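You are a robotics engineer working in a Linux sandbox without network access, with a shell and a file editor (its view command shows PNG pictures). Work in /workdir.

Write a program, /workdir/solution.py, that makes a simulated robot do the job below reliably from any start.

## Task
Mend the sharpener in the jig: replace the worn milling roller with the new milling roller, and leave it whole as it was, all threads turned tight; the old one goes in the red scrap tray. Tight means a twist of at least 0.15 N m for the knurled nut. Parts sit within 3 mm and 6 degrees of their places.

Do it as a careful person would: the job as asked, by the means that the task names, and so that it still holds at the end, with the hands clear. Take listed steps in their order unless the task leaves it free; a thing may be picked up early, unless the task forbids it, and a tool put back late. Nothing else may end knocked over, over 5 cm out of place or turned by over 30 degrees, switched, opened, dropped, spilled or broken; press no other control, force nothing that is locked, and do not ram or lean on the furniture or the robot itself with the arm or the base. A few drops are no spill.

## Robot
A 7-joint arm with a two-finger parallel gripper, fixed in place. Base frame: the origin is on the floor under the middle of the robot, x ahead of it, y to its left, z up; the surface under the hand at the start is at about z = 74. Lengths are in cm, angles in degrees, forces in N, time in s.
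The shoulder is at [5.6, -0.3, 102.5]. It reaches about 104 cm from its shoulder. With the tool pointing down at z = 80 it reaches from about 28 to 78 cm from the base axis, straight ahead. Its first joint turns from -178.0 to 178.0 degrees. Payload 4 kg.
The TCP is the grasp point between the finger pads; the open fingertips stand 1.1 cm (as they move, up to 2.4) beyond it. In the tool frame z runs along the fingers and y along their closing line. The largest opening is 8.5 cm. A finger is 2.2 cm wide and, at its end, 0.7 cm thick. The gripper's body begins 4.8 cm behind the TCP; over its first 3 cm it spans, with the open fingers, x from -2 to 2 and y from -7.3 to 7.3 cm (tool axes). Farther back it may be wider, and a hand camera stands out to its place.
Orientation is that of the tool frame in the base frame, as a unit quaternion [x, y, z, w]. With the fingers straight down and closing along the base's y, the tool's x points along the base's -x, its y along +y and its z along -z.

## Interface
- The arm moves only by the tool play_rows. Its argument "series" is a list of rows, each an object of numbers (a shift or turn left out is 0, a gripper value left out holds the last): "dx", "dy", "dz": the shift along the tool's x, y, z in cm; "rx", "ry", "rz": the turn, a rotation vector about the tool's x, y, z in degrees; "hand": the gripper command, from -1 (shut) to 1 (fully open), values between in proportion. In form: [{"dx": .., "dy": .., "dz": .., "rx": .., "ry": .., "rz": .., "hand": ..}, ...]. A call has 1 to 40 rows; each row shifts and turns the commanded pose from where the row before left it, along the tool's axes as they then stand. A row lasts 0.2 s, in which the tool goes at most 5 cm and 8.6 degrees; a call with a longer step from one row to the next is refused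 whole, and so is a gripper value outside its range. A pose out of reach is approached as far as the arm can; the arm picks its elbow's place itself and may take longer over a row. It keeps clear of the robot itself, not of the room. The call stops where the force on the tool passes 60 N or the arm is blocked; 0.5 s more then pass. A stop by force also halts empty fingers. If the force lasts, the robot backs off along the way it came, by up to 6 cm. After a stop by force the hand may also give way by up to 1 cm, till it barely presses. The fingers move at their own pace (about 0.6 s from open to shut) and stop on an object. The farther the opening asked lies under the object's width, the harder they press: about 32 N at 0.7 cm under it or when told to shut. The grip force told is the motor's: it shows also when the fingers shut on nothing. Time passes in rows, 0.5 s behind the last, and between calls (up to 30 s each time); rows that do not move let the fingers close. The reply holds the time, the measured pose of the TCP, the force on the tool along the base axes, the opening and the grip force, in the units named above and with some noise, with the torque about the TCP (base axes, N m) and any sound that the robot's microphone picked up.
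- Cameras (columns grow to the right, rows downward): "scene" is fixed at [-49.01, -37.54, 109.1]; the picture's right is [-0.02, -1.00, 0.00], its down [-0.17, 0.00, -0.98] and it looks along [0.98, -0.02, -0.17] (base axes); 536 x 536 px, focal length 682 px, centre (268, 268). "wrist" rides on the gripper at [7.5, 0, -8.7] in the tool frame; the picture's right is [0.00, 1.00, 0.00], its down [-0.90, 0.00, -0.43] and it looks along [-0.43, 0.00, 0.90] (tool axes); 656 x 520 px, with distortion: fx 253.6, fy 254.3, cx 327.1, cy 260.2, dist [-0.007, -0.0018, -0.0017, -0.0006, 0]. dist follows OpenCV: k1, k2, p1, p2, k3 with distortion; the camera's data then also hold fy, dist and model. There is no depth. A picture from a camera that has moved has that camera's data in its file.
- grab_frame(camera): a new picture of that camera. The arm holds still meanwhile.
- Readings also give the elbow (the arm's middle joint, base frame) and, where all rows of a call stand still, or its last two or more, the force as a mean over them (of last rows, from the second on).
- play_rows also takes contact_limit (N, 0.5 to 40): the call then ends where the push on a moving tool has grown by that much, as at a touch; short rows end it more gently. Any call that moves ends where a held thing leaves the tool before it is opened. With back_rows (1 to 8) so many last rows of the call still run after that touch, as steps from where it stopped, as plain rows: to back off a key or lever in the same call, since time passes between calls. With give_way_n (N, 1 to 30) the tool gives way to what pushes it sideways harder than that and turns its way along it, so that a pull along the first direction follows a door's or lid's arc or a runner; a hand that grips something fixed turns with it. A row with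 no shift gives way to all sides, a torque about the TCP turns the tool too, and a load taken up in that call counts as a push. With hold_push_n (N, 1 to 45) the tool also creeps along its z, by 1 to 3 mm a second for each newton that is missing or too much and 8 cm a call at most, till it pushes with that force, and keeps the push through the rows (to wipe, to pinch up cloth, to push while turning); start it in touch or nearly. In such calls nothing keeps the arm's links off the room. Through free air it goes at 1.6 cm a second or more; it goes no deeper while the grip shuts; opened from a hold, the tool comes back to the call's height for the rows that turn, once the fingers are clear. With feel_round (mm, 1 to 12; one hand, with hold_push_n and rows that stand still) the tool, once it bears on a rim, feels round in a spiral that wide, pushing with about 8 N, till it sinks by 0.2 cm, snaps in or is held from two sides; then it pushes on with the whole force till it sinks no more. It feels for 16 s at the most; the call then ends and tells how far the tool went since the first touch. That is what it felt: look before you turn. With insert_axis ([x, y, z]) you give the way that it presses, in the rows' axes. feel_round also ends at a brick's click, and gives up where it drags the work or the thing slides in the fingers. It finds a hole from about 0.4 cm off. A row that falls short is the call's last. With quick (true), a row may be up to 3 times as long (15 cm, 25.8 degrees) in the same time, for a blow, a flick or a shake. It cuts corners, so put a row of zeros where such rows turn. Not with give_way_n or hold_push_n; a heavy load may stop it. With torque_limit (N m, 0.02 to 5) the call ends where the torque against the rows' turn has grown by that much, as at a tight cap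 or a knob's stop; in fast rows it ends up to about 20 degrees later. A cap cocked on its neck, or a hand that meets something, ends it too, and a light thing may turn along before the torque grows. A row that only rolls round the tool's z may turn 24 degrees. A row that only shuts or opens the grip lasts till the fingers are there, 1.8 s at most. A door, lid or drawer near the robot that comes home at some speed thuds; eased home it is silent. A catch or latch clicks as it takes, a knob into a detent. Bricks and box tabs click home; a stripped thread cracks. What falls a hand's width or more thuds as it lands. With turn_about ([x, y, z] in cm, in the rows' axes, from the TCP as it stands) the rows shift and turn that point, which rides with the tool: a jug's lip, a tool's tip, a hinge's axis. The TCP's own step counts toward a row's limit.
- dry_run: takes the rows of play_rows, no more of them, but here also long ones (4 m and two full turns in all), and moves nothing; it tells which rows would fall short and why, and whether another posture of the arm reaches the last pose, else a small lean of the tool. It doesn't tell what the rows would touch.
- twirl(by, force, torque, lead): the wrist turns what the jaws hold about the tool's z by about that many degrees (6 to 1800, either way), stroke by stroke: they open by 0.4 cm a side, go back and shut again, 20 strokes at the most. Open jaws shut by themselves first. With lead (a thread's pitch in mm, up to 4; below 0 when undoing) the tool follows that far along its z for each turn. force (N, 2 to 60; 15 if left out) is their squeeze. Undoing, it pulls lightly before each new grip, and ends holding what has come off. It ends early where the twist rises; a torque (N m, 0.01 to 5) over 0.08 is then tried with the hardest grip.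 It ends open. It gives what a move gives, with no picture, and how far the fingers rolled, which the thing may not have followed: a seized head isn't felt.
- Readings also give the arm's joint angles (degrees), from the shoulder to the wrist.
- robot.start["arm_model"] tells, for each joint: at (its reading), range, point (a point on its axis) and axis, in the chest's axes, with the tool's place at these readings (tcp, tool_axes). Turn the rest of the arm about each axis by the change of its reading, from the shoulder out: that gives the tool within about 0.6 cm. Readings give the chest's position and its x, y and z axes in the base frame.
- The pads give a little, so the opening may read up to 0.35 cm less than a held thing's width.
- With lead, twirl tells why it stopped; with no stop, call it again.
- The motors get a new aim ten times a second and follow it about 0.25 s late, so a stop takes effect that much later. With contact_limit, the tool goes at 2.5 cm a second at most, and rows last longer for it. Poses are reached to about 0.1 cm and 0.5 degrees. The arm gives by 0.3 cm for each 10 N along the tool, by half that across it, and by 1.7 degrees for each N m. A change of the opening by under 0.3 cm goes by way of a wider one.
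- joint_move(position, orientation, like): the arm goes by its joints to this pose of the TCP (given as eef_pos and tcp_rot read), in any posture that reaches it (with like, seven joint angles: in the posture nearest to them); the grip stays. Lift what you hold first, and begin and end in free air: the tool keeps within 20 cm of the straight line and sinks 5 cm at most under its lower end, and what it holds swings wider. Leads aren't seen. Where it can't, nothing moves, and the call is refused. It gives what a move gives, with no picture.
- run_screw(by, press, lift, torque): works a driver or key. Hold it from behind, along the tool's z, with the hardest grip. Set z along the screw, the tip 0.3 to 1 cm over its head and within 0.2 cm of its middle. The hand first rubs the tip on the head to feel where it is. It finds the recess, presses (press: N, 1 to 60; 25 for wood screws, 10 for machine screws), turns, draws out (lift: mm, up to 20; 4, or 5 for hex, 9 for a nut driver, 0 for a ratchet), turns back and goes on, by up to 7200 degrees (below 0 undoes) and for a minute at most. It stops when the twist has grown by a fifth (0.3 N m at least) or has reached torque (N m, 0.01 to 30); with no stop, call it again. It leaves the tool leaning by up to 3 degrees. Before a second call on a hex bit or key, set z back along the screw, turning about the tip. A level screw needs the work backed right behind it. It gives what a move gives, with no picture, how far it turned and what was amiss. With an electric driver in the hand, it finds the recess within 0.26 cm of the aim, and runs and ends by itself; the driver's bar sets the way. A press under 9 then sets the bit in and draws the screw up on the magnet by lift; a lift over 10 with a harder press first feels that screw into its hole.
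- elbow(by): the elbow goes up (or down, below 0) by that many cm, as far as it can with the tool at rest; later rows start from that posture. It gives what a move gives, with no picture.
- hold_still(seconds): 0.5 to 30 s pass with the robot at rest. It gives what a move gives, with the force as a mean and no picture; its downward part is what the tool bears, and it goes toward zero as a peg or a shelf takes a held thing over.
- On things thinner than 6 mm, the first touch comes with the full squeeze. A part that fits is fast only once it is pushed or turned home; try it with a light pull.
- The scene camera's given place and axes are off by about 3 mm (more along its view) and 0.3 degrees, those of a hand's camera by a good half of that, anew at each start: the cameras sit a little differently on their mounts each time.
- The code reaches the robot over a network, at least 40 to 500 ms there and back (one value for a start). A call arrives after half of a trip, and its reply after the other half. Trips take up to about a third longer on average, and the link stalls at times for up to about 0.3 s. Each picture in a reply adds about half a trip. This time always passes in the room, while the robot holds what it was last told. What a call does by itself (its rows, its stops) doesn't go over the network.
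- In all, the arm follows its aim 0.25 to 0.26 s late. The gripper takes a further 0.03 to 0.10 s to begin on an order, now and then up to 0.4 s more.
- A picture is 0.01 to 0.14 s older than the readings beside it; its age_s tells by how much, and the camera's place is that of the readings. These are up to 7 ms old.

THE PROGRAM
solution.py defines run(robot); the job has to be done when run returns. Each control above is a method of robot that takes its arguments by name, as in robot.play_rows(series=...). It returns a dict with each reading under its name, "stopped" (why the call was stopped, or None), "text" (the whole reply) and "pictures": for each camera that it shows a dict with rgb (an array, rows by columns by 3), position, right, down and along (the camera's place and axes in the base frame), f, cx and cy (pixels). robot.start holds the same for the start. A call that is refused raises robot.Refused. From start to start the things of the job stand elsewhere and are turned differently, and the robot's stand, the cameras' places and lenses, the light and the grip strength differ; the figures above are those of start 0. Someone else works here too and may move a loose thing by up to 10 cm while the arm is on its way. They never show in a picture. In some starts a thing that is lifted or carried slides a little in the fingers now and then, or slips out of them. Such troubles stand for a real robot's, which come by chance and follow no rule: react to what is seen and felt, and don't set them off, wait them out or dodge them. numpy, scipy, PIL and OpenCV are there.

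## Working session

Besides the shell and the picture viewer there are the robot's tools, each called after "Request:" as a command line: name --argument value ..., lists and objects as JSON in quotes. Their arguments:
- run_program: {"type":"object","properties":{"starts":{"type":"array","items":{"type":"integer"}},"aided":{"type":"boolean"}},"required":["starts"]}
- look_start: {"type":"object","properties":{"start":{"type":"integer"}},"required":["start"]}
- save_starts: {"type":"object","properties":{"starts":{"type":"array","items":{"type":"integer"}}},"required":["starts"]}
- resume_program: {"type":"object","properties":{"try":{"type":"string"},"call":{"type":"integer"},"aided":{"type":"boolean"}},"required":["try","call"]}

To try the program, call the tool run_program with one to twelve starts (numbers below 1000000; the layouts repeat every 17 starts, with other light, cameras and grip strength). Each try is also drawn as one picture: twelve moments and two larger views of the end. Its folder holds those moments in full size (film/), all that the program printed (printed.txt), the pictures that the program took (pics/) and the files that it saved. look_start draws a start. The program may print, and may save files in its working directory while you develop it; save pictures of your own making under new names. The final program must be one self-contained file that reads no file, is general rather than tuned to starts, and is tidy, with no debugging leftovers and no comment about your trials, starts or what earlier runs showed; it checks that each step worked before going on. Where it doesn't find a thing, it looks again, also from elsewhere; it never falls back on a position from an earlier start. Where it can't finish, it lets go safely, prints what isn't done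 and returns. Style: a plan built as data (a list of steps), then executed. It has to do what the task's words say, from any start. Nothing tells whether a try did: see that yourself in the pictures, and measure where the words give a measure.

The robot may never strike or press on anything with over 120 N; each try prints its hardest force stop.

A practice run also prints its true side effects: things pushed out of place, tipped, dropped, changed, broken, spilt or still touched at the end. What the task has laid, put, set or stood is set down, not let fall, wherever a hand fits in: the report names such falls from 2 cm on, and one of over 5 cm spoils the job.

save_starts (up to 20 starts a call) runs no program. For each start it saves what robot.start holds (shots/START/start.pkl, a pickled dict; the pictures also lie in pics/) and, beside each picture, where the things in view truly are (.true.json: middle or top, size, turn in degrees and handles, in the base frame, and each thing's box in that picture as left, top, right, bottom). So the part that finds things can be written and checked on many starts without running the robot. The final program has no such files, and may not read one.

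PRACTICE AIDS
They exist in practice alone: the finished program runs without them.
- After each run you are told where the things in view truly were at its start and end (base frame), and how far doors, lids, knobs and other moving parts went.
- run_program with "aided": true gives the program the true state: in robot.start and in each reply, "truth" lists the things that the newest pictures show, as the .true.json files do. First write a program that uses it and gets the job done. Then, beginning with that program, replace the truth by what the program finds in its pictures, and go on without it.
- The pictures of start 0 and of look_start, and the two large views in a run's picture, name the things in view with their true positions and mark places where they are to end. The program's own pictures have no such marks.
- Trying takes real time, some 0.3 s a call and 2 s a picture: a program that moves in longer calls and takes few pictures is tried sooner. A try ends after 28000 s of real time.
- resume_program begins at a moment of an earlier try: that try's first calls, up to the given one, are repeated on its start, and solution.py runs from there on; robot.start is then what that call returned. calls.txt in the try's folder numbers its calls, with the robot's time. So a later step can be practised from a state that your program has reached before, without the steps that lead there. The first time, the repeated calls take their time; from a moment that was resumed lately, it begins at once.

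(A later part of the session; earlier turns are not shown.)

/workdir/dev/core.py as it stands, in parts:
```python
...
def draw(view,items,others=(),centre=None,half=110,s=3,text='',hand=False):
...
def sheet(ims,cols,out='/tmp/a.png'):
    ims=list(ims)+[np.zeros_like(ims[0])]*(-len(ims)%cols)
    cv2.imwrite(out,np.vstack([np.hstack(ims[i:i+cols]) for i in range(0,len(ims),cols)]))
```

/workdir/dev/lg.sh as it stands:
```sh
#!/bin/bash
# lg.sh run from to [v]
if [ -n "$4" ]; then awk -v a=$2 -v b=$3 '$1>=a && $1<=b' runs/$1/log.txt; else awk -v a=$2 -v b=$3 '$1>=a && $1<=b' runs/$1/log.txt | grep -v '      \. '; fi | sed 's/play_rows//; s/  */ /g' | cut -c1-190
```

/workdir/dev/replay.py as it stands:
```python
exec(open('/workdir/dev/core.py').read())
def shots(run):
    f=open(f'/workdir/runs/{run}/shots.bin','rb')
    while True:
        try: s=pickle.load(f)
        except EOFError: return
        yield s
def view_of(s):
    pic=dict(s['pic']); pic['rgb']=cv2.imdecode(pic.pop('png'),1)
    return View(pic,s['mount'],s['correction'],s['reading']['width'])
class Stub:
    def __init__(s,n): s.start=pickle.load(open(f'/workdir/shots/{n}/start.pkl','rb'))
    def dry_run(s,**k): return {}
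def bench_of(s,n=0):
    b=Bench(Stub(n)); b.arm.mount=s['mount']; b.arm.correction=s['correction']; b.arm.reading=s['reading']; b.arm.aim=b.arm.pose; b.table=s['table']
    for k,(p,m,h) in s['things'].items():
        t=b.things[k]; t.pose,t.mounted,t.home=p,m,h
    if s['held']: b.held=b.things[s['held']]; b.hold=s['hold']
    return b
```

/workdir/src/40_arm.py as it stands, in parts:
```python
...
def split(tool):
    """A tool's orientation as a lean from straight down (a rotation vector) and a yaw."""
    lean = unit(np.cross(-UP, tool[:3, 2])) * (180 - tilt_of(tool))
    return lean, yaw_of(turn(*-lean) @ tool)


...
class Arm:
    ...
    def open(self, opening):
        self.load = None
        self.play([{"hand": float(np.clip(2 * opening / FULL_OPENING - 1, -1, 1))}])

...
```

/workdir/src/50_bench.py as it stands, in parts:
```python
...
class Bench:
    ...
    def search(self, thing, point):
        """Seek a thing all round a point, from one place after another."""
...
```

```bash
cd /workdir; n=$(grep -m1 DROP runs/020_start1/log.txt | awk '{print $1}'); dev/lg.sh 020_start1 $n 400 | grep -v "^.*push\|examine" | cut -c1-170 | head -60; echo; dev/lg.sh 020_start10 100 250 | grep -v "examine" | cut -c1-170 | head -50
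```

```text
 153 396.9 DROP second nut at [-9.61 -0.99 12.06]
 155 399.1 !! put Trouble('dropped')
 155 399.1 ===== take off the second nut
 164 414.2 rate second nut 2 views 1 guesses []
 164 414.2 rate second nut 2 views 10 guesses [0.78 0.53 0.45 0.32 0.25] [ 53. -36.46 76.42] t178.0 y-179.5 tone [0.19 0.3 ] ERR [-0. -0.01 0.02] true tilt 180
 164 414.2 recognise second nut True cpu 2.5
 168 422.7 rate second nut 2 views 1 guesses [0.71] [ 53.04 -36.48 76.43] t177.8 y179.1 tone [0.2 0.17] ERR [ 0.01 -0.01 0.03] true tilt 180
 168 422.7 rate second nut 2 views 4 guesses [0.71 0.57 0.37] [ 53.04 -36.47 76.43] t177.6 y-178.2 tone [0.2 0.17] ERR [ 0.02 -0.01 0.03] true tilt 180
 168 422.7 recognise second nut True cpu 1.5
 168 422.7 plan second nut 4 goals None cpu 8.8
 175 422.7 plan second nut 4 goals None cpu 8.1
 190 422.7 plan second nut 4 goals [ 52.4 -35.29 76.66] lean 46 twist -39 cpu 2.9
 190 422.7 PICK second nut
 195 461.8 rate second nut 3 views 1 guesses [0.68] [ 53.02 -36.44 76.42] t178.1 y59.7 tone [0.21 0.22] ERR [0.01 0.03 0.02] true tilt 180
 201 475.8 PUT second nut [ 61.5 -23.35 76.43] t177.8 y157.2
 204 486.8 grip second nut moved [-0.02 0.02 0.04] tip 0.1 support 0.77 ERR [-0.06 0.01 -0.06] true tilt 177
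 219 508.4 rate second nut 2 views 1 guesses [0.75] [ 61.44 -23.28 76.42] t178.0 y66.6 tone [0.18 0.23] ERR [ 0.02 -0.02 0.02] true tilt 180
 219 508.4 recognise second nut True cpu 0.1
 219 508.4 plan second nut 4 goals None cpu 7.6
 226 508.4 plan second nut 4 goals None cpu 8.1
 230 508.4 plan second nut 4 goals [ 60.95 -24.9 76.34] lean 58 twist 120 cpu 1.3
 230 508.4 PICK second nut
 236 541.0 rate second nut 3 views 1 guesses [0.76] [ 61.4 -23.25 76.45] t178.5 y73.0 tone [0.18 0.25] ERR [0.01 0.02 0.05] true tilt 180
 245 553.2 PUT second nut [ 61.49 -23.35 76.42] t178.0 y157.2
 248 556.9 grip second nut moved [-0.05 -0. -0.03] tip 2.8 support 0.63 ERR [0.05 0.04 0. ] true tilt 178
 260 576.8 rate second nut 2 views 1 guesses [0.78] [ 61.63 -23.39 76.43] t177.7 y23.3 tone [0.18 0.24] ERR [-0.07 -0.03 0.03] true tilt 180
 260 576.8 recognise second nut True cpu 0.1
 260 576.8 plan second nut 4 goals None cpu 6.4
 267 576.8 plan second nut 4 goals None cpu 6.8
 272 576.8 plan second nut 4 goals [ 61.06 -24.64 76.73] lean 43 twist 109 cpu 1.5
 272 576.8 PICK second nut
 276 609.1 rate second nut 3 views 1 guesses [0.71] [ 61.62 -23.37 76.44] t177.4 y99.8 tone [0.19 0.26] ERR [-0.06 -0.02 0.04] true tilt 180
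 283 619.9 PUT second nut [ 61.5 -23.35 76.43] t177.7 y157.2
 286 623.8 grip second nut moved [-0.07 -0.01 -0.03] tip 3.8 support 0.70 ERR [-0.04 0.01 -0.06] true tilt 177
 301 646.3 rate second nut 2 views 1 guesses [0.73] [ 61.38 -23.41 76.41] t178.4 y37.2 tone [0.19 0.23] ERR [-0.02 -0.05 0.01] true tilt 180
 301 646.3 recognise second nut True cpu 0.1
 301 646.3 plan second nut 4 goals None cpu 7.8
 310 646.3 plan second nut 4 goals None cpu 7.0
 313 646.3 plan second nut 4 goals [ 60.81 -25. 76.32] lean 59 twist 118 cpu 1.0
 313 646.3 PICK second nut
 317 679.9 rate second nut 3 views 1 guesses [0.73] [ 61.39 -23.38 76.44] t178.2 y100.7 tone [0.19 0.24] ERR [ 0. -0.02 0.04] true tilt 180
 326 692.5 PUT second nut [ 61.49 -23.35 76.41] t178.4 y157.2
 329 696.2 grip second nut moved [-0.05 0.02 -0.01] tip 2.0 support 0.64 ERR [-0.01 0.02 0.05] true tilt 178
 337 707.5 ===== take off the second nut
 346 723.5 rate second nut 2 views 1 guesses [0.74] [ 61.38 -23.38 76.42] t178.2 y51.6 tone [0.18 0.24] ERR [-0.01 -0.01 0.02] true tilt 180
 346 723.5 recognise second nut True cpu 0.1
 346 723.5 plan second nut 4 goals None cpu 6.8
 360 723.5 plan second nut 4 goals [ 60.93 -25. 76.33] lean 58 twist 121 cpu 0.8
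 360 723.5 PICK second nut
 365 749.4 rate second nut 3 views 1 guesses [0.74] [ 61.37 -23.35 76.45] t178.2 y105.0 tone [0.18 0.25] ERR [-0.01 0.02 0.05] true tilt 180
 374 762.1 PUT second nut [ 56.86 -26.72 75.26] t90.0 y-27.7
 375 762.1 !! put Refused('row 7 steps farther than a row can; nothing moved')
 375 762.1 ===== take off the second nut
 376 763.8 ===== take off the second nut
 379 767.4 PUT second nut [ 61.46 -17.68 73.98] t0.0 y-135.0
 380 767.4 !! put Refused('row 5 steps farther than a row can; nothing moved')
 380 767.4 ===== take off the second nut
 381 769.2 ===== take off the second nut
 384 772.9 PUT second nut [ 61.46 -17.68 73.98] t0.0 y-135.0
 385 772.9 !! put Refused('row 5 steps farther than a row can; nothing moved')

 102 241.6 rate first nut 2 views 1 guesses []
 102 241.6 rate first nut 2 views 10 guesses [0.74 0.57 0.57 0.54 0.53 0.52 0.49 0.4 0.37] [ 49.2 -41.88 76.47] t177.2 y-179.0 tone [0.09 0.28] ERR [-0.01 -0.04 0.07] tru
 102 241.6 recognise first nut True cpu 2.6
 106 250.1 rate first nut 2 views 1 guesses [0.64] [ 49.19 -41.83 76.46] t177.5 y-178.2 tone [0.08 0.17] ERR [-0.05 0.03 0.07] true tilt 180
 106 250.1 rate first nut 2 views 10 guesses [0.64 0.55 0.54 0.53 0.49 0.46 0.43 0.43 0.41] [ 49.18 -41.83 76.46] t177.6 y-178.6 tone [0.08 0.17] ERR [-0.05 0.03 0.06] tr
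 106 250.1 recognise first nut True cpu 2.2
 106 250.1 plan first nut 4 goals None cpu 5.9
 134 250.1 plan first nut 4 goals None cpu 6.7
 152 250.1 plan first nut 4 goals [ 50.05 -40.81 76.66] lean 48 twist -108 cpu 2.5
 152 250.1 PICK first nut
 158 292.4 rate first nut 3 views 1 guesses [0.61] [ 49.2 -41.83 76.46] t177.9 y51.9 tone [0.09 0.22] ERR [-0.01 0.03 0.06] true tilt 180
 167 305.4 push False short by [ 0.03 -0.1 -0.06]
 167 305.4 PUT first nut [ 55.88 -24.77 76.46] t177.5 y153.6
 170 314.5 grip first nut moved [-0.08 -0.01 -0.02] tip 0.1 support 0.72 ERR [ 0.04 -0.04 0.06] true tilt 175
 178 324.4 push True short by [-0.03 -0.03 0.63]
 185 336.5 rate first nut 2 views 1 guesses [0.79] [ 55.76 -24.74 76.45] t178.1 y123.0 tone [0.08 0.28] ERR [-0.04 0.02 0.05] true tilt 180
 185 336.5 recognise first nut True cpu 0.1
 185 336.5 plan first nut 4 goals None cpu 8.5
 198 336.5 plan first nut 4 goals [ 54.31 -25.59 76.34] lean 59 twist 87 cpu 0.8
 198 336.5 PICK first nut
 202 360.2 rate first nut 3 views 1 guesses [0.78] [ 55.77 -24.72 76.5 ] t178.0 y92.7 tone [0.08 0.28] ERR [-0.02 0.04 0.1 ] true tilt 180
 211 372.9 push False short by [ 0.14 -0.08 0.01]
 211 372.9 PUT first nut [ 56.9 -25.28 75.29] t90.0 y-26.4
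 213 374.6 DROP first nut at [-25.45 -7.95 6.21]
 215 377.2 !! put Trouble('dropped')
 215 377.2 ===== take off the first nut
 224 393.1 rate first nut 2 views 1 guesses []
 224 393.1 rate first nut 2 views 4 guesses [0.81 0.51 0.41 0.36] [ 53.18 -26.69 76.45] t178.0 y179.7 tone [0.08 0.25] ERR [-0.02 -0.03 0.05] true tilt 180
 224 393.1 recognise first nut True cpu 1.2
 224 393.1 plan first nut 4 goals None cpu 7.9
 239 393.1 plan first nut 4 goals [ 51.82 -27.68 76.34] lean 59 twist 97 cpu 0.6
 239 393.1 PICK first nut
 245 421.6 rate first nut 3 views 1 guesses [0.79] [ 53.2 -26.67 76.52] t177.8 y95.6 tone [0.08 0.25] ERR [ 0.01 -0.02 0.12] true tilt 180
```

```bash
cd /workdir; dev/lg.sh 020_start10 251 300 v | grep -v "examine" | cut -c1-170 | head -42; echo ----3; n=$(grep "DROP new" runs/020_start3/log.txt | tail -1 | awk '{print $1}'); dev/lg.sh 020_start3 $n 800 | grep -v "examine\|recognise\|push\|holder" | cut -c1-170 | head -70
```

```text
 251 431.7 . 3 [ 51.86 -27.59 79.5 ] j7 66 F [-0.12 0.13 0.12] tz 0.05 w 2.54 g 21 
 251 431.7 push False short by [ 0.01 0.08 -0.06]
 251 431.7 PUT first nut [ 58.33 -23.83 75.29] t90.0 y-24.5
 254 436.6 . 15 {'contact_limit': 7.0} [ 52.47 -20.91 78.58] j7 -17 F [-0.3 -0.6 0.2] tz -0.01 w 2.54 g 22 
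 255 436.6 grip first nut moved [-0.05 0.02 -0.01] tip 0.1 support 0.55 ERR [ 0.05 -0.06 0.11] true tilt 91
 257 438.6 . 3 [ 52.64 -21.01 77.45] j7 -17 F [ 0. -0.7 -0.1] tz 0.00 w 2.54 g 22 
 258 439.5 . 1 [ 52.65 -21.01 77.48] j7 -17 F [ 0.5 -0.5 -0.8] tz 0.01 w 2.54 g 21 
 259 440.4 . 1 [ 52.6 -20.9 77.54] j7 -17 F [-0.4 0.3 -0.7] tz -0.01 w 2.54 g 21 
 260 441.4 . 1 [ 52.59 -21.02 77.6 ] j7 -16 F [ 0.1 -0.1 0.6] tz 0.00 w 2.54 g 21 
 261 442.7 . 3 [ 52.6 -21.01 77.6 ] j7 -16 F [ 0.24 -0.15 -0.33] tz -0.01 w 2.54 g 21 
 262 444.8 . 11 {'contact_limit': 3.0} [ 52.66 -20.86 76.99] j7 -17 F [0.9 0.3 0.5] tz -0.03 w 2.54 g 21 stopped in row 7: the force on the tool changed by as much a
 263 446.3 . 4 [ 52.67 -20.87 76.98] j7 -17 F [-0.26 0.42 3.36] tz 0.01 w 2.54 g 21 
 263 446.3 push True short by [0.07 0.09 0.71]
 264 447.4 . 1 [ 52.67 -20.86 76.75] j7 -17 F [-0.39 -0.11 1.15] tz 0.00 w 4.03 g 0 
 265 449.7 . 8 [ 52.57 -20.92 79.84] j7 -17 F [-0.1 0.8 0.2] tz -0.01 w 4.03 g 0 
 266 451.2 . 4 [ 52.39 -20.91 94.07] j7 -15 F [ 0.5 0.6 -0.1] tz 0.04 w 4.03 g 0 
 267 453.9 . 10 [ 49.56 -22.5 94.05] j7 38 F [-0.1 0.4 0.5] tz -0.02 w 4.03 g 0 
 269 458.6 . 18 [ 51.86 -17.32 94.16] j7 -89 F [-1.2 -1.4 0.4] tz 0.01 w 4.03 g 0 
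 270 458.6 rate first nut 2 views 1 guesses [0.78] [ 52.78 -20.72 75.25] t88.4 y64.7 tone [0.07 0.21] ERR [0. 0.01 0.09] true tilt 90
 270 458.6 recognise first nut True cpu 0.1
 290 458.6 plan first nut 4 goals None cpu 1.3
 292 458.6 plan first nut 4 goals [ 50.35 -19.52 77. ] lean 28 twist -3 cpu 0.0
 292 458.6 PICK first nut
 293 467.6 . 10 [ 50.3 -19.42 94.11] j7 -44 F [ 0.8 -1. -0.4] tz 0.00 w 4.03 g 0 
 294 468.5 . 1 [ 50.3 -19.4 94.09] j7 -44 F [-0.33 0.09 -0.03] tz -0.03 w 4.03 g 0 
 295 476.4 . 36 {'contact_limit': 7.0} [ 50.38 -19.58 80.23] j7 -65 F [-0.7 0.4 0.6] tz 0.00 w 4.03 g 0 
 296 477.3 . 1 [ 50.42 -19.46 80.13] j7 -65 F [ 0.4 0.8 -0.4] tz 0.00 w 4.03 g 0 
 297 478.2 . 1 [ 50.39 -19.47 79.99] j7 -65 F [-0.3 -0.2 0.4] tz 0.00 w 4.03 g 0 
 298 478.2 rate first nut 3 views 1 guesses [0.77] [ 52.81 -20.71 75.28] t89.4 y80.7 tone [0.08 0.17] ERR [0.03 0.01 0.09] true tilt 90
 299 481.0 . 8 {'contact_limit': 7.0} [ 50.28 -19.61 76.9 ] j7 -58 F [ 0.2 -0.6 -1.3] tz 0.00 w 4.03 g 0 
 300 482.1 . 1 [ 50.27 -19.62 76.91] j7 -58 F [-0.33 -0.13 0.07] tz -0.02 w 2.61 g 23 
----3
 365 860.7 DROP new roller at [ 5.61 -5.45 10.53]
 367 863.0 !! put Trouble('dropped')
 367 863.0 ===== put in the new roller
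 379 884.2 rate new roller 2 views 1 guesses []
 379 884.2 rate new roller 2 views 10 guesses [0.59 0.56 0.54 0.52 0.41 0.4 0.37 0.34 0.33] [ 24.87 -45.56 74.7 ] t83.6 y35.2 tone [0.05 0.8 ] ERR [ 0.02 -0.05 0.32] true
 383 893.5 rate new roller 2 views 1 guesses [0.55] [ 24.9 -45.52 74.7 ] t89.1 y41.1 tone [0.05 0.79] ERR [-0.03 -0.05 0.04] true tilt 90
 383 893.5 rate new roller 2 views 10 guesses [0.56 0.54 0.49 0.45 0.43 0.41 0.36 0.3 ] [ 24.54 -45.87 74.8 ] t90.8 y42.1 tone [0.03 0.67] ERR [-0.38 -0.39 0.06] true til
 383 893.5 plan new roller 1 goals None cpu 0.2
 403 893.5 plan new roller 4 goals None cpu 1.5
 403 893.5 plan new roller 4 goals [ 22.34 -42.64 76.96] lean 14 twist 25 cpu 0.7
 403 893.5 PICK new roller
 408 915.6 rate new roller 3 views 1 guesses [0.59] [ 24.75 -45.69 74.87] t86.4 y106.7 tone [0.05 0.67] ERR [-0.14 -0.21 0.35] true tilt 90
 415 926.9 PUT new roller [ 28.37 -36.34 74.72] t90.0 y-58.4
 417 942.5 grip new roller moved [-0.28 -0.04 0.61] tip 11.3 support 0.50 ERR [0.05 0.06 0.31] true tilt 93
 420 947.5 grip new roller moved [ 0. -0.02 0.01] tip 0.0 support 0.55 ERR [0.04 0.12 0.24] true tilt 104
 437 972.3 rate new roller 2 views 1 guesses [0.69] [ 45.95 -32.92 74.69] t86.0 y162.4 tone [0.04 0.8 ] ERR [0.01 0.02 0.2 ] true tilt 90
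 437 972.3 rate new roller 2 views 4 guesses [0.59 0.54 0.49 0.48] [ 42.09 -29.68 75.35] t97.0 y50.4 tone [0.02 0.7 ] ERR [ 0.39 -0.65 0.3 ] true tilt 90
 437 972.3 plan new roller 1 goals None cpu 0.1
 456 972.3 plan new roller 4 goals None cpu 1.4
 456 972.3 plan new roller 4 goals [ 43.05 -30.54 76.97] lean 11 twist 0 cpu 0.5
 456 972.3 PICK new roller
 461 993.1 rate new roller 3 views 1 guesses [0.72] [ 45.96 -32.9 74.7 ] t89.0 y-145.6 tone [0.04 0.77] ERR [0.01 0.03 0.05] true tilt 90
 466 1002.6 PUT new roller [ 28.37 -36.34 74.72] t90.0 y-58.4
 468 1006.0 grip new roller moved [0. 0.01 0.01] tip 0.1 support 0.62 ERR [-0.02 0.01 0.07] true tilt 90
 480 1026.6 rate new roller 2 views 1 guesses [0.6] [ 41.62 -31.81 74.69] t86.4 y144.4 tone [0.04 0.74] ERR [-0.07 -0.01 0.17] true tilt 90
 480 1026.6 rate new roller 2 views 4 guesses [0.52 0.52 0.46 0.2 ] [ 42.26 -32.25 74.7 ] t89.2 y50.0 tone [0.02 0.68] ERR [ 0.31 -0.72 0.04] true tilt 90
 480 1026.6 plan new roller 1 goals None cpu 0.1
 499 1026.6 plan new roller 4 goals None cpu 1.1
 499 1026.6 plan new roller 4 goals [ 39.03 -29.07 76.94] lean 11 twist -6 cpu 0.3
 499 1026.6 PICK new roller
 503 1045.7 rate new roller 3 views 1 guesses [0.32] [ 41.61 -31.86 74.86] t91.6 y-53.7 tone [0.02 0.82] ERR [6.39 2.82 0.09] true tilt 90
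 503 1045.7 !! pick Trouble('the new roller is no longer where it was')
 503 1045.7 ===== put in the new roller
 516 1071.2 rate new roller 2 views 1 guesses [0.] [ 41.62 -31.81 74.69] t86.4 y133.4 tone [0.01 1.01] ERR [6.43 2.89 0.17] true tilt 90
 516 1071.2 rate new roller 2 views 4 guesses [0.46 0.42 0.11] [ 31.91 -32.2 74.69] t87.2 y52.8 tone [0.03 0.64] ERR [ 1.17 -1.14 0.14] true tilt 90
 520 1078.8 rate new roller 2 views 1 guesses [0.48] [ 31.63 -32.16 74.69] t87.9 y54.2 tone [0.03 0.64] ERR [ 0.88 -1.11 0.1 ] true tilt 90
 520 1078.8 rate new roller 2 views 10 guesses [0.54 0.53 0.48 0.48 0.44 0.42 0.41 0.4 0.39] [ 35.32 -34.63 74.91] t92.0 y54.8 tone [0.04 0.66] ERR [-0.18 -0.26 0.11] tru
 520 1078.8 plan new roller 1 goals None cpu 0.1
 540 1078.8 plan new roller 4 goals None cpu 1.5
 540 1078.8 plan new roller 4 goals [ 34.04 -33.68 77. ] lean 17 twist -157 cpu 1.1
 540 1078.8 PICK new roller
 546 1106.7 rate new roller 3 views 1 guesses [0.38] [ 31.8 -32.29 74.69] t84.2 y-26.9 tone [0.03 0.64] ERR [ 1.08 -1.17 0.28] true tilt 90
 550 1114.1 ===== put in the new roller
 563 1135.4 rate new roller 2 views 1 guesses [0.45] [ 31.54 -32.11 75.11] t82.4 y-22.4 tone [0.03 0.65] ERR [ 0.58 -0.73 0.79] true tilt 90
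 563 1135.4 rate new roller 2 views 10 guesses [0.51 0.51 0.46 0.41 0.39 0.39 0.38 0.32 0.31 0.28] [ 31.28 -32.25 74.95] t92.5 y64.1 tone [0.03 0.6 ] ERR [ 0.39 -0.8 0.12
 563 1135.4 plan new roller 1 goals None cpu 0.1
 582 1135.4 plan new roller 4 goals None cpu 1.3
 582 1135.4 plan new roller 4 goals [ 34.19 -33.76 77.41] lean 8 twist -160 cpu 0.4
 582 1135.4 PICK new roller
 587 1157.7 rate new roller 3 views 1 guesses [0.42] [ 31.53 -32.09 75.02] t83.6 y-14.5 tone [0.04 0.57] ERR [ 0.57 -0.72 0.64] true tilt 90
 591 1164.7 ===== put in the new roller
 604 1185.6 rate new roller 2 views 1 guesses [0.59] [ 31.58 -32.06 74.7 ] t87.5 y13.4 tone [0.04 0.76] ERR [ 0.69 -0.37 0.12] true tilt 89
 604 1185.6 rate new roller 2 views 10 guesses [0.53 0.49 0.46 0.43 0.41 0.39 0.39 0.37 0.27] [ 35.55 -35.08 74.7 ] t88.2 y56.0 tone [0.03 0.61] ERR [-0.25 -0.33 0.09] tr
 604 1185.6 plan new roller 1 goals None cpu 0.1
 624 1185.6 plan new roller 4 goals None cpu 1.3
 624 1185.6 plan new roller 4 goals [ 33.93 -33.64 77.03] lean 18 twist -159 cpu 1.0
 624 1185.6 PICK new roller
 628 1208.2 rate new roller 3 views 1 guesses [0.6] [ 31.5 -32.07 74.85] t91.3 y84.8 tone [0.05 0.69] ERR [ 0.65 -0.31 0.08] true tilt 89
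 634 1218.7 PUT new roller [ 41.77 -31.53 74.72] t90.0 y-41.4
 636 1226.1 grip new roller moved [-0.01 0.01 -0. ] tip 0.1 support 0.46 ERR [-0.52 0.56 0.16] true tilt 91
 647 1245.7 rate new roller 2 views 1 guesses [0.42] [ 41.82 -31.35 74.9 ] t91.9 y-11.8 tone [0.03 0.77] ERR [-0.69 0.5 0.1 ] true tilt 89
 647 1245.7 rate new roller 2 views 4 guesses [0.56 0.51 0.46 0.14] [ 37.65 -28.57 74.86] t91.5 y57.6 tone [0.03 0.76] ERR [-0.17 -0.13 0.08] true tilt 89
 647 1245.7 plan new roller 1 goals None cpu 0.1
 659 1245.7 plan new roller 4 goals None cpu 1.8
 660 1245.7 plan new roller 4 goals [ 38.68 -28.97 76.77] lean 17 twist 6 cpu 0.3
 660 1245.7 PICK new roller
 665 1264.9 rate new roller 3 views 1 guesses [0.58] [ 41.8 -31.39 74.71] t89.8 y-143.6 tone [0.04 0.75] ERR [-0.56 0.63 0.02] true tilt 89
 672 1275.9 PUT new roller [ 41.77 -31.53 74.72] t90.0 y-41.4
 674 1278.0 grip new roller moved [0.05 0.03 0.04] tip 0.0 support 0.38 ERR [-0.6 0.61 0.02] true tilt 89
 686 1298.8 rate new roller 2 views 1 guesses [0.6] [ 41.84 -31.5 75.01] t93.1 y-10.3 tone [0.04 0.76] ERR [-0.62 0.63 0.15] true tilt 89
```

```bash
cd /workdir; dev/lg.sh 020_start10 300 330 v | grep -v "examine" | cut -c1-150 | head -24; python - <<'EOF'
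import pickle,numpy as np
np.set_printoptions(suppress=True,precision=2,linewidth=200)
s=pickle.load(open('/workdir/shots/10/start.pkl','rb'))
for k,v in s['arm_model'].items(): print(k,np.array(v).tolist())
print(s['chest position'],s['joint angles'])
exec(open('/workdir/dev/replay.py').read())
for x in shots('020_start10'):
    if x['n']>195: print(x['n'],x['reading']['joint angles'],x['reading']['eef_pos'])
EOF
```

```text
 300 482.1 . 1 [ 50.27 -19.62 76.91] j7 -58 F [-0.33 -0.13 0.07] tz -0.02 w 2.61 g 23 
 301 483.4 . 3 [ 50.27 -19.62 76.91] j7 -58 F [ 0.26 -0.13 0.09] tz -0.01 w 2.61 g 24 
 302 485.7 . 8 {'contact_limit': 7.0} [ 50.33 -19.47 80.06] j7 -62 F [ 0.2 -0.7 0.6] tz 0.00 w 2.61 g 23 
 303 487.0 . 3 [ 50.32 -19.47 80.06] j7 -62 F [-0.15 0.15 -0.33] tz 0.01 w 2.61 g 24 
 303 487.0 push False short by [ 0.01 0.12 -0.05]
 303 487.0 PUT first nut [ 58.33 -23.83 75.29] t90.0 y-24.5
 305 491.4 . 9 {'contact_limit': 7.0} [ 55.93 -22.66 78.24] j7 -70 F [0.1 0. 0.1] tz 0.01 w 2.61 g 24 
 306 491.4 grip first nut moved [-0.07 -0. -0.03] tip 0.0 support 0.61 ERR [ 0.02 -0.02 0.08] true tilt 91
 308 493.4 . 2 [ 55.84 -22.64 77.52] j7 -68 F [0. 0.2 0.2] tz 0.00 w 2.61 g 24 
 309 494.3 . 1 [ 55.83 -22.64 77.58] j7 -67 F [ 0.5 0. -0.5] tz -0.02 w 2.61 g 23 
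 310 495.2 . 1 [ 55.86 -22.61 77.58] j7 -68 F [ 0.1 0. -0.2] tz -0.01 w 2.61 g 24 
 311 496.2 . 1 [ 55.88 -22.72 77.5 ] j7 -67 F [-0.2 -0.7 -0.9] tz 0.00 w 2.61 g 23 
 312 497.5 . 3 [ 55.92 -22.76 77.56] j7 -67 F [0.22 0.01 0.06] tz 0.03 w 2.61 g 24 
 313 499.7 . 11 {'contact_limit': 3.0} [ 55.91 -22.77 76.92] j7 -66 F [1. 0.3 0.5] tz -0.02 w 2.61 g 24 stopped in row 8: the force on the tool change
 314 501.2 . 4 [ 55.93 -22.77 76.91] j7 -66 F [-1.01 0.31 3.56] tz -0.01 w 2.61 g 24 
 314 501.2 push True short by [ 0.06 -0.06 0.66]
 315 502.4 . 1 [ 55.9 -22.79 76.61] j7 -66 F [-0.28 0.04 0.78] tz -0.04 w 4.10 g 0 
 316 504.7 . 8 [ 55.89 -22.8 79.81] j7 -70 F [-0.1 -0.3 -0.5] tz -0.01 w 4.10 g 0 
 317 507.1 . 4 [ 55.95 -22.58 93.78] j7 -44 F [0.1 0.1 0. ] tz 0.02 w 4.10 g 0 
 318 509.9 . 10 [ 55.21 -25.64 94.06] j7 44 F [ 0. 1. -0.3] tz 0.05 w 4.10 g 0 
 320 514.6 . 18 [ 57.55 -20.62 93.94] j7 -87 F [ 0. -0.2 1.1] tz 0.01 w 4.10 g 0 
 321 514.6 rate first nut 2 views 1 guesses [0.79] [ 58.37 -24.07 75.26] t88.6 y159.6 tone [0.07 0.2 ] ERR [-0.01 -0.06 0.08] true tilt 90
 321 514.6 recognise first nut True cpu 0.1
 327 514.6 plan first nut 4 goals [ 55.55 -22.73 76.69] lean 44 twist -1 cpu 0.3
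at [-25.49, 25.87, 19.8, 71.18, -8.46, 84.27, -135.6]
range [[-175.0, 175.0], [-126.0, 126.0], [-175.0, 175.0], [2.0, 145.0], [-175.0, 175.0], [-117.0, 117.0], [-175.0, 175.0]]
point [[6.0, 0.0, -12.84], [5.77, -0.48, 0.0], [13.78, -5.01, 18.93], [22.5, -8.5, 37.76], [37.78, -22.53, 35.62], [45.34, -29.88, 34.58], [45.35, -29.9, 17.83]]
axis [[0.0, 0.0, 1.0], [0.4304, 0.9027, 0.0], [-0.3939, 0.1878, -0.8998], [0.6801, 0.7181, -0.1478], [-0.7123, 0.6949, 0.0984], [0.6982, 0.7159, -0.0015], [0.0001, 0.002, 1.0]]
slides [False, False, False, False, False, False, False]
tcp [45.35, -29.93, 3.63]
tool_axes [[-1.0, -0.0021, 0.0001], [-0.0021, 1.0, -0.002], [-0.0001, -0.002, -1.0]]
[0.03, 0.01, 102.47] [-25.5, 25.9, 19.8, 71.2, -8.5, 84.3, -135.6]
202 [-95.1, 87.1, -71.0, 102.0, 36.7, 23.2, 66.0] [54.23, -25.59, 79.45]
220 [-64.2, 50.3, -77.7, 57.0, 50.1, 102.1, 115.3] [49.48, -32.61, 106.02]
222 [-58.8, 50.3, -61.8, 73.5, 43.3, 80.4, 42.4] [52.82, -27.15, 93.99]
224 [-40.1, 39.6, -29.2, 74.3, 19.0, 70.8, -87.1] [55.38, -22.2, 94.06]
245 [-98.5, 95.6, -81.3, 94.9, 44.8, 41.7, 66.8] [51.72, -27.66, 79.34]
255 [-37.0, 71.6, -38.6, 49.5, 30.4, 98.0, -16.8] [52.47, -20.91, 78.58]
268 [-61.9, 46.2, -65.9, 85.2, 42.9, 76.4, 38.3] [49.56, -22.5, 94.05]
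270 [-39.9, 33.4, -31.1, 85.8, 18.2, 65.8, -88.7] [51.86, -17.32, 94.16]
298 [-0.2, 37.4, 31.1, 127.8, 57.0, -19.0, -64.7] [50.39, -19.47, 79.99]
306 [-5.7, 43.2, 26.9, 117.6, 62.7, -18.5, -69.5] [55.93, -22.66, 78.24]
319 [-54.9, 51.4, -61.2, 70.5, 43.8, 81.5, 43.7] [55.21, -25.64, 94.06]
321 [-36.8, 41.4, -29.0, 71.1, 19.8, 72.2, -86.9] [57.55, -20.62, 93.94]
332 [5.7, 50.5, 42.8, 129.8, 32.3, -44.4, -47.7] [55.62, -22.86, 79.7]
344 [40.2, 78.7, 77.4, 117.9, 72.9, -31.5, 29.6] [56.58, -22.15, 78.81]
357 [6.9, 60.2, 86.5, 74.1, 119.6, -94.9, -67.0] [54.94, -25.5, 94.0]
```

```bash
cd /workdir; for s in 11 13 16; do echo "--- $s"; n=$(grep "DROP" runs/020_start$s/log.txt | tail -1 | awk '{print $1}'); dev/lg.sh 020_start$s $n $((n+700)) | grep -v "examine\|recognise\|push\|holder" | cut -c1-190 | head -12; done; echo --- 15;  n=$(grep "DROP" runs/020_start15/log.txt | tail -1 | awk '{print $1}'); dev/lg.sh 020_start15 $n $((n+700)) | grep -v "examine\|recognise\|push\|holder" | cut -c1-190 | head -40
```

```text
--- 11
 321 687.1 DROP new roller at [ 1.14 -2.08 12.02]
 323 689.1 !! put Trouble('dropped')
 323 689.1 ===== put in the new roller
 335 707.0 rate new roller 2 views 1 guesses []
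 335 707.0 rate new roller 2 views 10 guesses [0.33 0.25] [ 37.76 -42.84 76.84] t5.5 y0.2 tone [0.14 0.39] ERR [ 0.01 4.28 -2.98] true tilt 33
 335 707.0 SEARCH new roller [ 37.35 -44.61 88.98]
 337 712.6 rate new roller 1 views 10 guesses [0.54 0.33 0.32 0.32 0.31 0.31 0.23] [ 45.95 -61.97 74.72] t90.0 y-54.2 tone [0.1 1.14] ERR [ 10.3 -13.27 -7.98] true tilt 33
 341 722.4 rate new roller 2 views 1 guesses [0.47] [ 45.99 -61.64 74.69] t86.6 y-46.6 tone [0.11 1.19] ERR [ 10.25 -12.83 -7.84] true tilt 33
 341 722.4 rate new roller 2 views 4 guesses [0.34 0.32 0.32 0.3 ] [ 47.97 -59.21 75.08] t92.8 y-55.0 tone [0.11 1.08] ERR [ 7.7 -14.01 -7.76] true tilt 33
 341 722.4 plan new roller 1 goals None cpu 0.1
 360 722.4 plan new roller 4 goals None cpu 1.0
 360 722.4 plan new roller 4 goals None cpu 1.2
--- 13
 175 424.4 DROP second nut at [-6.56 -0.62 15.57]
 177 426.4 !! put Trouble('dropped')
 177 426.4 ===== take off the second nut
 185 438.5 rate second nut 2 views 1 guesses []
 185 438.5 rate second nut 2 views 10 guesses []
 185 438.5 SEARCH second nut [ 50.83 -47.19 90.74]
 187 444.2 rate second nut 1 views 10 guesses [0.58 0.47 0.46 0.37 0.37 0.34 0.32] [ 66. -73.9 75.28] t90.0 y-59.4 tone [-0.12 0.23] ERR [-11.23 -45.11 0.08] true tilt 180
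 191 455.4 rate second nut 2 views 1 guesses [0.07] [ 66.41 -74.05 75.68] t100.2 y-76.9 tone [0.07 0.42] ERR [-10.78 -45.29 0.27] true tilt 180
 191 455.4 rate second nut 2 views 4 guesses [0.37] [ 65.98 -72.42 75.77] t91.2 y-45.2 tone [-0.18 0.21] ERR [-11.06 -43.88 0.54] true tilt 180
 195 463.1 rate second nut 2 views 1 guesses []
 195 463.1 rate second nut 2 views 4 guesses []
 199 470.6 rate second nut 2 views 0 guesses []
--- 16
 525 1088.7 DROP first nut at [-11.84 -2.84 5.66]
 527 1090.6 !! put Trouble('dropped')
 527 1090.6 ===== screw on the first nut
 540 1109.6 rate first nut 2 views 1 guesses []
 540 1109.6 rate first nut 2 views 4 guesses []
 540 1109.6 SEARCH first nut [ 49.36 -45.29 80.84]
 542 1113.5 rate first nut 1 views 10 guesses [0.46 0.4 0.38] [ 61.6 -62.27 75.27] t90.0 y-64.0 tone [0.22 0.32] ERR [ 22.38 -3.14 -13.63] true tilt 0
 546 1124.8 rate first nut 2 views 1 guesses []
 546 1124.8 rate first nut 2 views 4 guesses []
 550 1132.1 rate first nut 2 views 1 guesses [0.38] [ 36.12 -47.29 73.99] t0.0 y0.8 tone [0.21 0.24] ERR [ 0.42 0.01 -0.01] true tilt 90
 550 1132.1 rate first nut 2 views 4 guesses [0.33 0.3 ] [ 37.04 -47.69 75.37] t92.4 y177.2 tone [0.23 0.17] ERR [ 0.15 -0.22 0.12] true tilt 90
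 554 1139.4 rate first nut 2 views 0 guesses []
--- 15
 429 903.7 DROP new roller at [ 4.41 -5.6 10.68]
 431 905.8 !! put Trouble('dropped')
 431 905.8 ===== put in the new roller
 443 924.6 rate new roller 2 views 1 guesses []
 443 924.6 rate new roller 2 views 10 guesses [0.61 0.61 0.59 0.38 0.36 0.32 0.29] [ 24.91 -51.45 75.26] t95.6 y50.2 tone [0.04 0.66] ERR [ 0.94 -1.61 0.27] true tilt 90
 447 933.4 rate new roller 2 views 1 guesses [0.55] [ 24.82 -51.57 74.7 ] t89.5 y46.0 tone [0.03 0.69] ERR [ 0.92 -1.67 0.03] true tilt 90
 447 933.4 rate new roller 2 views 10 guesses [0.57 0.57 0.51 0.47 0.42 0.41 0.39 0.37 0.36 0.27] [ 28.08 -53.9 74.71] t85.5 y41.1 tone [0.06 0.88] ERR [-0.02 -0.01 0.24] true tilt 90
 447 933.4 plan new roller 1 goals None cpu 0.2
 467 933.4 plan new roller 4 goals None cpu 1.6
 471 933.4 plan new roller 4 goals [ 26.92 -53.57 76.73] lean 15 twist -151 cpu 1.2
 471 933.4 PICK new roller
 475 954.1 rate new roller 3 views 1 guesses [0.42] [ 24.96 -51.46 74.71] t85.6 y3.1 tone [0.04 0.58] ERR [ 1.05 -1.56 0.23] true tilt 90
 484 966.2 PUT new roller [ 31.78 -47.11 74.73] t90.0 y-61.3
 486 972.0 grip new roller moved [0. 0.01 0.42] tip 0.1 support 0.54 ERR [-0.78 1.8 -0.3 ] true tilt 86
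 498 991.2 rate new roller 2 views 1 guesses [0.44] [ 27.46 -46.06 74.91] t91.0 y-100.4 tone [0.04 0.9 ] ERR [-0.61 1.5 0.16] true tilt 90
 498 991.2 rate new roller 2 views 4 guesses [0.66 0.56 0.5 0.32] [ 25.73 -42.27 74.71] t85.6 y22.2 tone [0.05 0.82] ERR [0.03 0. 0.23] true tilt 90
 498 991.2 plan new roller 1 goals None cpu 0.1
 517 991.2 plan new roller 4 goals None cpu 1.1
 522 991.2 plan new roller 4 goals None cpu 1.4
 530 991.2 plan new roller 4 goals None cpu 1.4
 530 991.2 DRAG new roller [ 25.73 -42.27 74.71] t85.6 y-65.5
 538 1026.3 DRAGGED new roller [ 31.08 -39.16 74.71] t85.6 y-65.5 cpu 0.2
 543 1034.4 rate new roller 2 views 1 guesses [0.34] [ 31.95 -39.01 75.23] t86.4 y-71.6 tone [0.03 0.83] ERR [-0.73 0.69 0.72] true tilt 90
 543 1034.4 rate new roller 2 views 10 guesses [0.59 0.57 0.54 0.53 0.47 0.46 0.46 0.43 0.29] [ 33.21 -39.64 75.18] t95.0 y2.2 tone [0.05 0.76] ERR [-0.06 -0.03 0.23] true tilt 90
 543 1034.4 plan new roller 1 goals None cpu 0.1
 555 1034.4 plan new roller 4 goals None cpu 1.5
 556 1034.4 plan new roller 4 goals [ 33.37 -43.19 76.75] lean 5 twist 152 cpu 0.3
 556 1034.4 PICK new roller
 562 1057.8 rate new roller 3 views 1 guesses [0.72] [ 33.17 -39.65 74.86] t90.8 y143.5 tone [0.05 0.65] ERR [-0.02 -0.05 0.12] true tilt 90
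 571 1069.5 PUT new roller [ 31.78 -47.11 74.73] t90.0 y-61.3
 573 1075.0 grip new roller moved [ 0.03 -0.01 0.04] tip 0.1 support 0.65 ERR [-0.01 0.05 0.12] true tilt 89
 587 1095.8 rate new roller 2 views 1 guesses [0.62] [ 31.66 -47.19 74.9 ] t89.3 y-166.3 tone [0.05 0.79] ERR [-0.09 -0.02 0.23] true tilt 90
 587 1095.8 rate new roller 2 views 4 guesses [0.56 0.55 0.51 0.42] [ 31.75 -47.13 74.78] t90.4 y33.2 tone [0.05 0.72] ERR [-0.22 -0.09 0.06] true tilt 90
 587 1095.8 plan new roller 1 goals None cpu 0.2
 607 1095.8 plan new roller 4 goals None cpu 1.9
 609 1095.8 plan new roller 4 goals [ 29.65 -43.37 76.97] lean 29 twist -1 cpu 0.2
 609 1095.8 PICK new roller
 613 1113.6 rate new roller 3 views 1 guesses [0.54] [ 31.61 -47.17 74.7 ] t83.5 y109.7 tone [0.05 0.74] ERR [-0.12 -0.02 0.33] true tilt 90
 622 1125.2 PUT new roller [ 31.78 -47.11 74.73] t90.0 y-61.3
 625 1127.5 grip new roller moved [ 0.34 0.03 -0.66] tip 12.9 support 0.49 ERR [-0.02 -0.09 0.38] true tilt 96
```

```bash
cd /workdir; cat > /tmp/t.py <<'EOF'
exec(open('/workdir/dev/replay.py').read())
ims=[]
def tr(s,name): return [t for t in s['truth'] if t['name']==name]
for run,ns,name in (('020_start3',(381,383,408,435,437,461,561,563),'new milling roller'),('020_start15',(445,447,541,543),'new milling roller'),('020_start11',(333,335,337),'new milling roller')):
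    for s in shots(run):
        if s['n'] in ns:
            v=view_of(s); t=tr(s,name)
            if t: ims.append(draw(v,[],centre=t[0]['centre'],half=55,s=3,text='%s %d'%(run[4:],s['n'])))
            if t and s['n'] in (383,335): print(t[0])
sheet(ims,5)
EOF
python /tmp/t.py
```

```text
{'name': 'new milling roller', 'centre': [23.0, -43.3, 74.7], 'size': [1.4, 1.4, 5.8], 'yaw': -139.0, 'tilt': 90, 'foot_top_z': [73.7, 75.6]}
{'name': 'new milling roller', 'centre': [38.0, -47.0, 82.7], 'size': [1.4, 1.4, 5.8], 'yaw': 71.0, 'tilt': 33, 'foot_top_z': [79.7, 85.6]}
```

View /tmp/a.png

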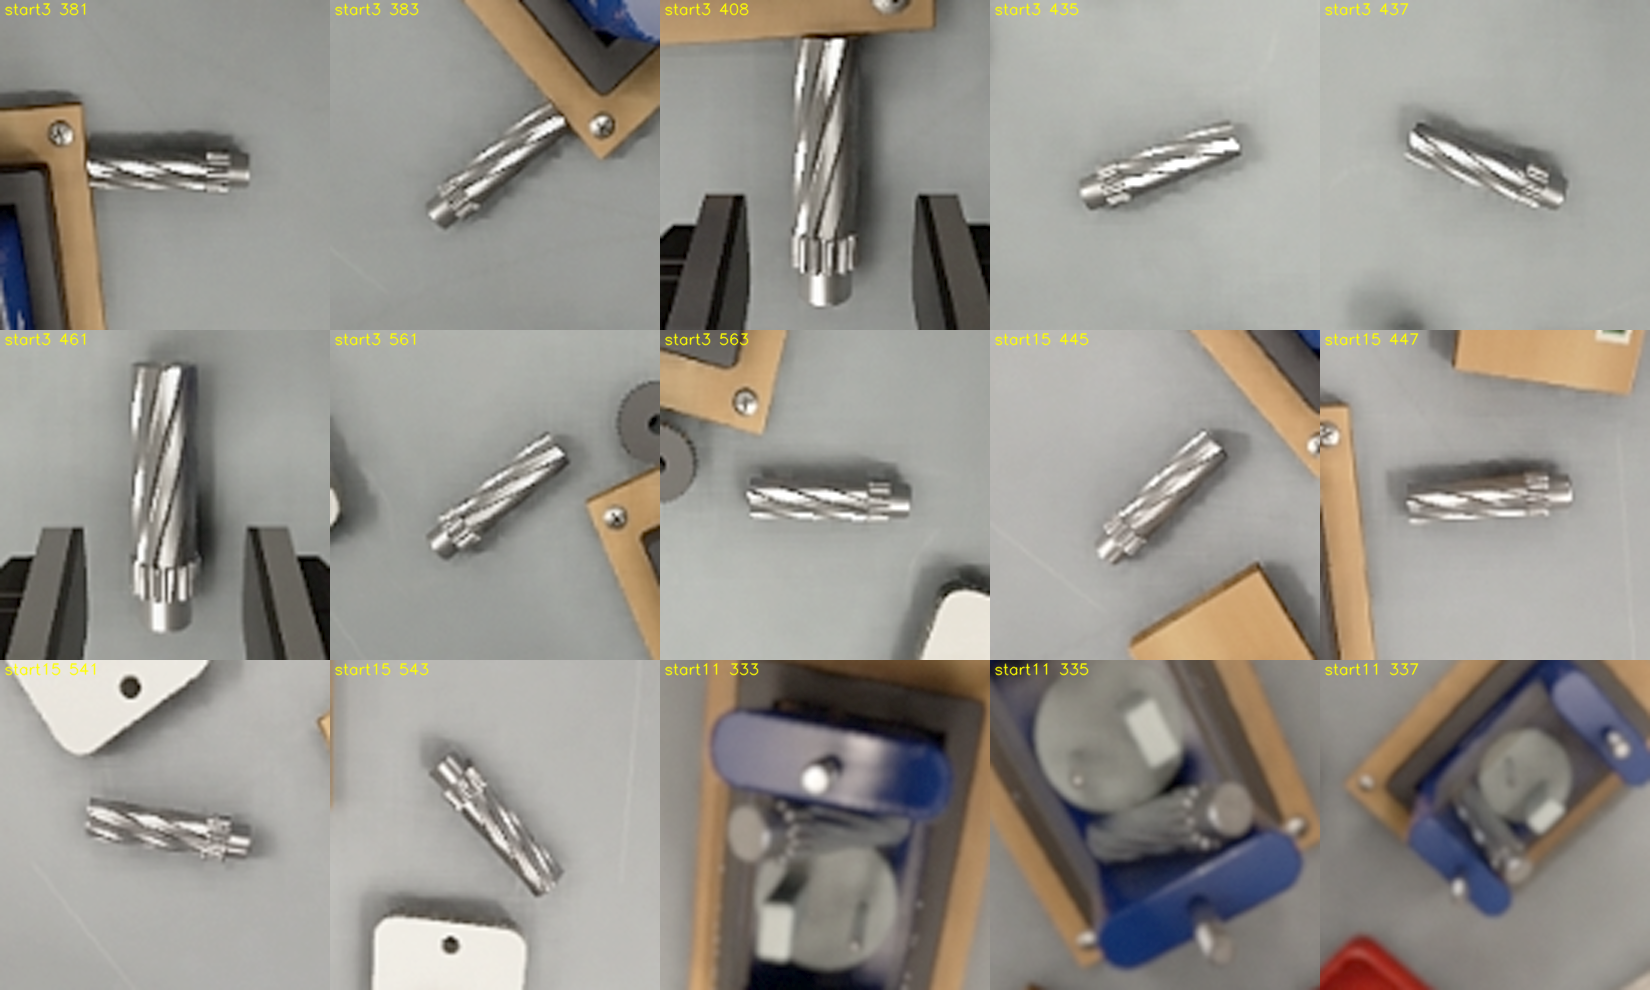

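```bash
cd /workdir; cat > /tmp/t.py <<'EOF'
import glob,re,numpy as np
for f in sorted(glob.glob('/workdir/runs/019_*/log.txt')+glob.glob('/workdir/runs/020_*/log.txt')):
    L=open(f).read().split('\n'); body=None
    for i,l in enumerate(L):
        m=re.search(r'examine \[([^\]]*)\]',l)
        if m: body=np.array(m.group(1).split(),float)
        if 'slipped out' in l and '!!' in l:
            j=i-1
            while '   . ' not in L[j]: j-=1
            p=np.array(re.search(r'\[([^\]]*)\] j7',L[j]).group(1).split(),float)-body
            c,s=np.cos(np.radians(-135)),np.sin(np.radians(-135))
            k=i
            while '=====' not in L[k]: k-=1
            n=i+1
            while n<len(L) and not ('true tilt' in L[n] and 'rate' in L[n] and 'holder' not in L[n] and 'tray' not in L[n]): n+=1
            print(f.split('/')[3],L[k].split('=====')[1],'|',l.split('!!')[1].split()[0],np.round([c*p[0]+s*p[1],-s*p[0]+c*p[1],p[2]],1),re.search(r'play_rows \d+',L[j]).group(0),L[j].split(' g ')[1][:50],'->',re.search(r'true tilt \d+',L[n]).group(0) if n<len(L) else '')
EOF
python /tmp/t.py
```

```text
019_start0  put on the ring gear | push [-16.   -0.2   5. ] play_rows 9 0 stopped in row 9: the held thing left the tool;  -> true tilt 0
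019_start16  put on the ring gear | put [-11.7  -0.3  16.5] play_rows 27 0 stopped in row 11: the held thing left the tool; -> true tilt 5
019_start2  screw on the second nut | put [-8.1 -0.8 17.7] play_rows 38 0 stopped in row 25: the held thing left the tool; -> true tilt 0
019_start5  take off the top | push [ 0.  -0.  16.6] play_rows 10 0 stopped in row 9: the held thing left the tool;  -> true tilt 0
019_start7  take off the top | put [-16.1 -10.1   3.6] play_rows 31 0  -> true tilt 0
020_start15  take off the second nut | put [-20.1  -7.    5.3] play_rows 17 0 stopped in row 17: the held thing left the tool; -> true tilt 66
020_start15  put the worn roller in the tray | put [12.6  2.9 11.3] play_rows 29 0 stopped in row 20: the held thing left the tool; -> true tilt 0
020_start3  take off the top | push [ 0.  -0.  17.5] play_rows 3 0 stopped in row 3: the held thing left the tool;  -> true tilt 0
020_start3  put in the new roller | push [-9.2 -7.   4.6] play_rows 9 0 stopped in row 6: the held thing left the tool;  -> true tilt 90
020_start3  put in the new roller | push [-9.2 -6.8  4.2] play_rows 11 0 stopped in row 4: the held thing left the tool;  -> true tilt 89
020_start4  put on the top | push [-16.2  -9.9   5. ] play_rows 8 0 stopped in row 8: the held thing left the tool;  -> true tilt 0
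020_start4  screw on the second nut | put [-19.9  -0.    6.8] play_rows 14 0 stopped in row 8: the held thing left the tool;  -> true tilt 66
020_start5  take off the ring gear | push [ 0.1 -0.1 15.7] play_rows 12 0 stopped in row 9: the held thing left the tool;  -> true tilt 0
020_start5  put on the top | put [-12.  -12.    5.2] play_rows 32 0 stopped in row 9: the held thing left the tool;  -> true tilt 0
020_start7  take off the first nut | put [-24.7  -9.    5.4] play_rows 26 0 stopped in row 26: the held thing left the tool; -> true tilt 90
020_start7  put the worn roller in the tray | push [ 0.1 -1.6 17.8] play_rows 14 0 stopped in row 13: the held thing left the tool; -> true tilt 0
```

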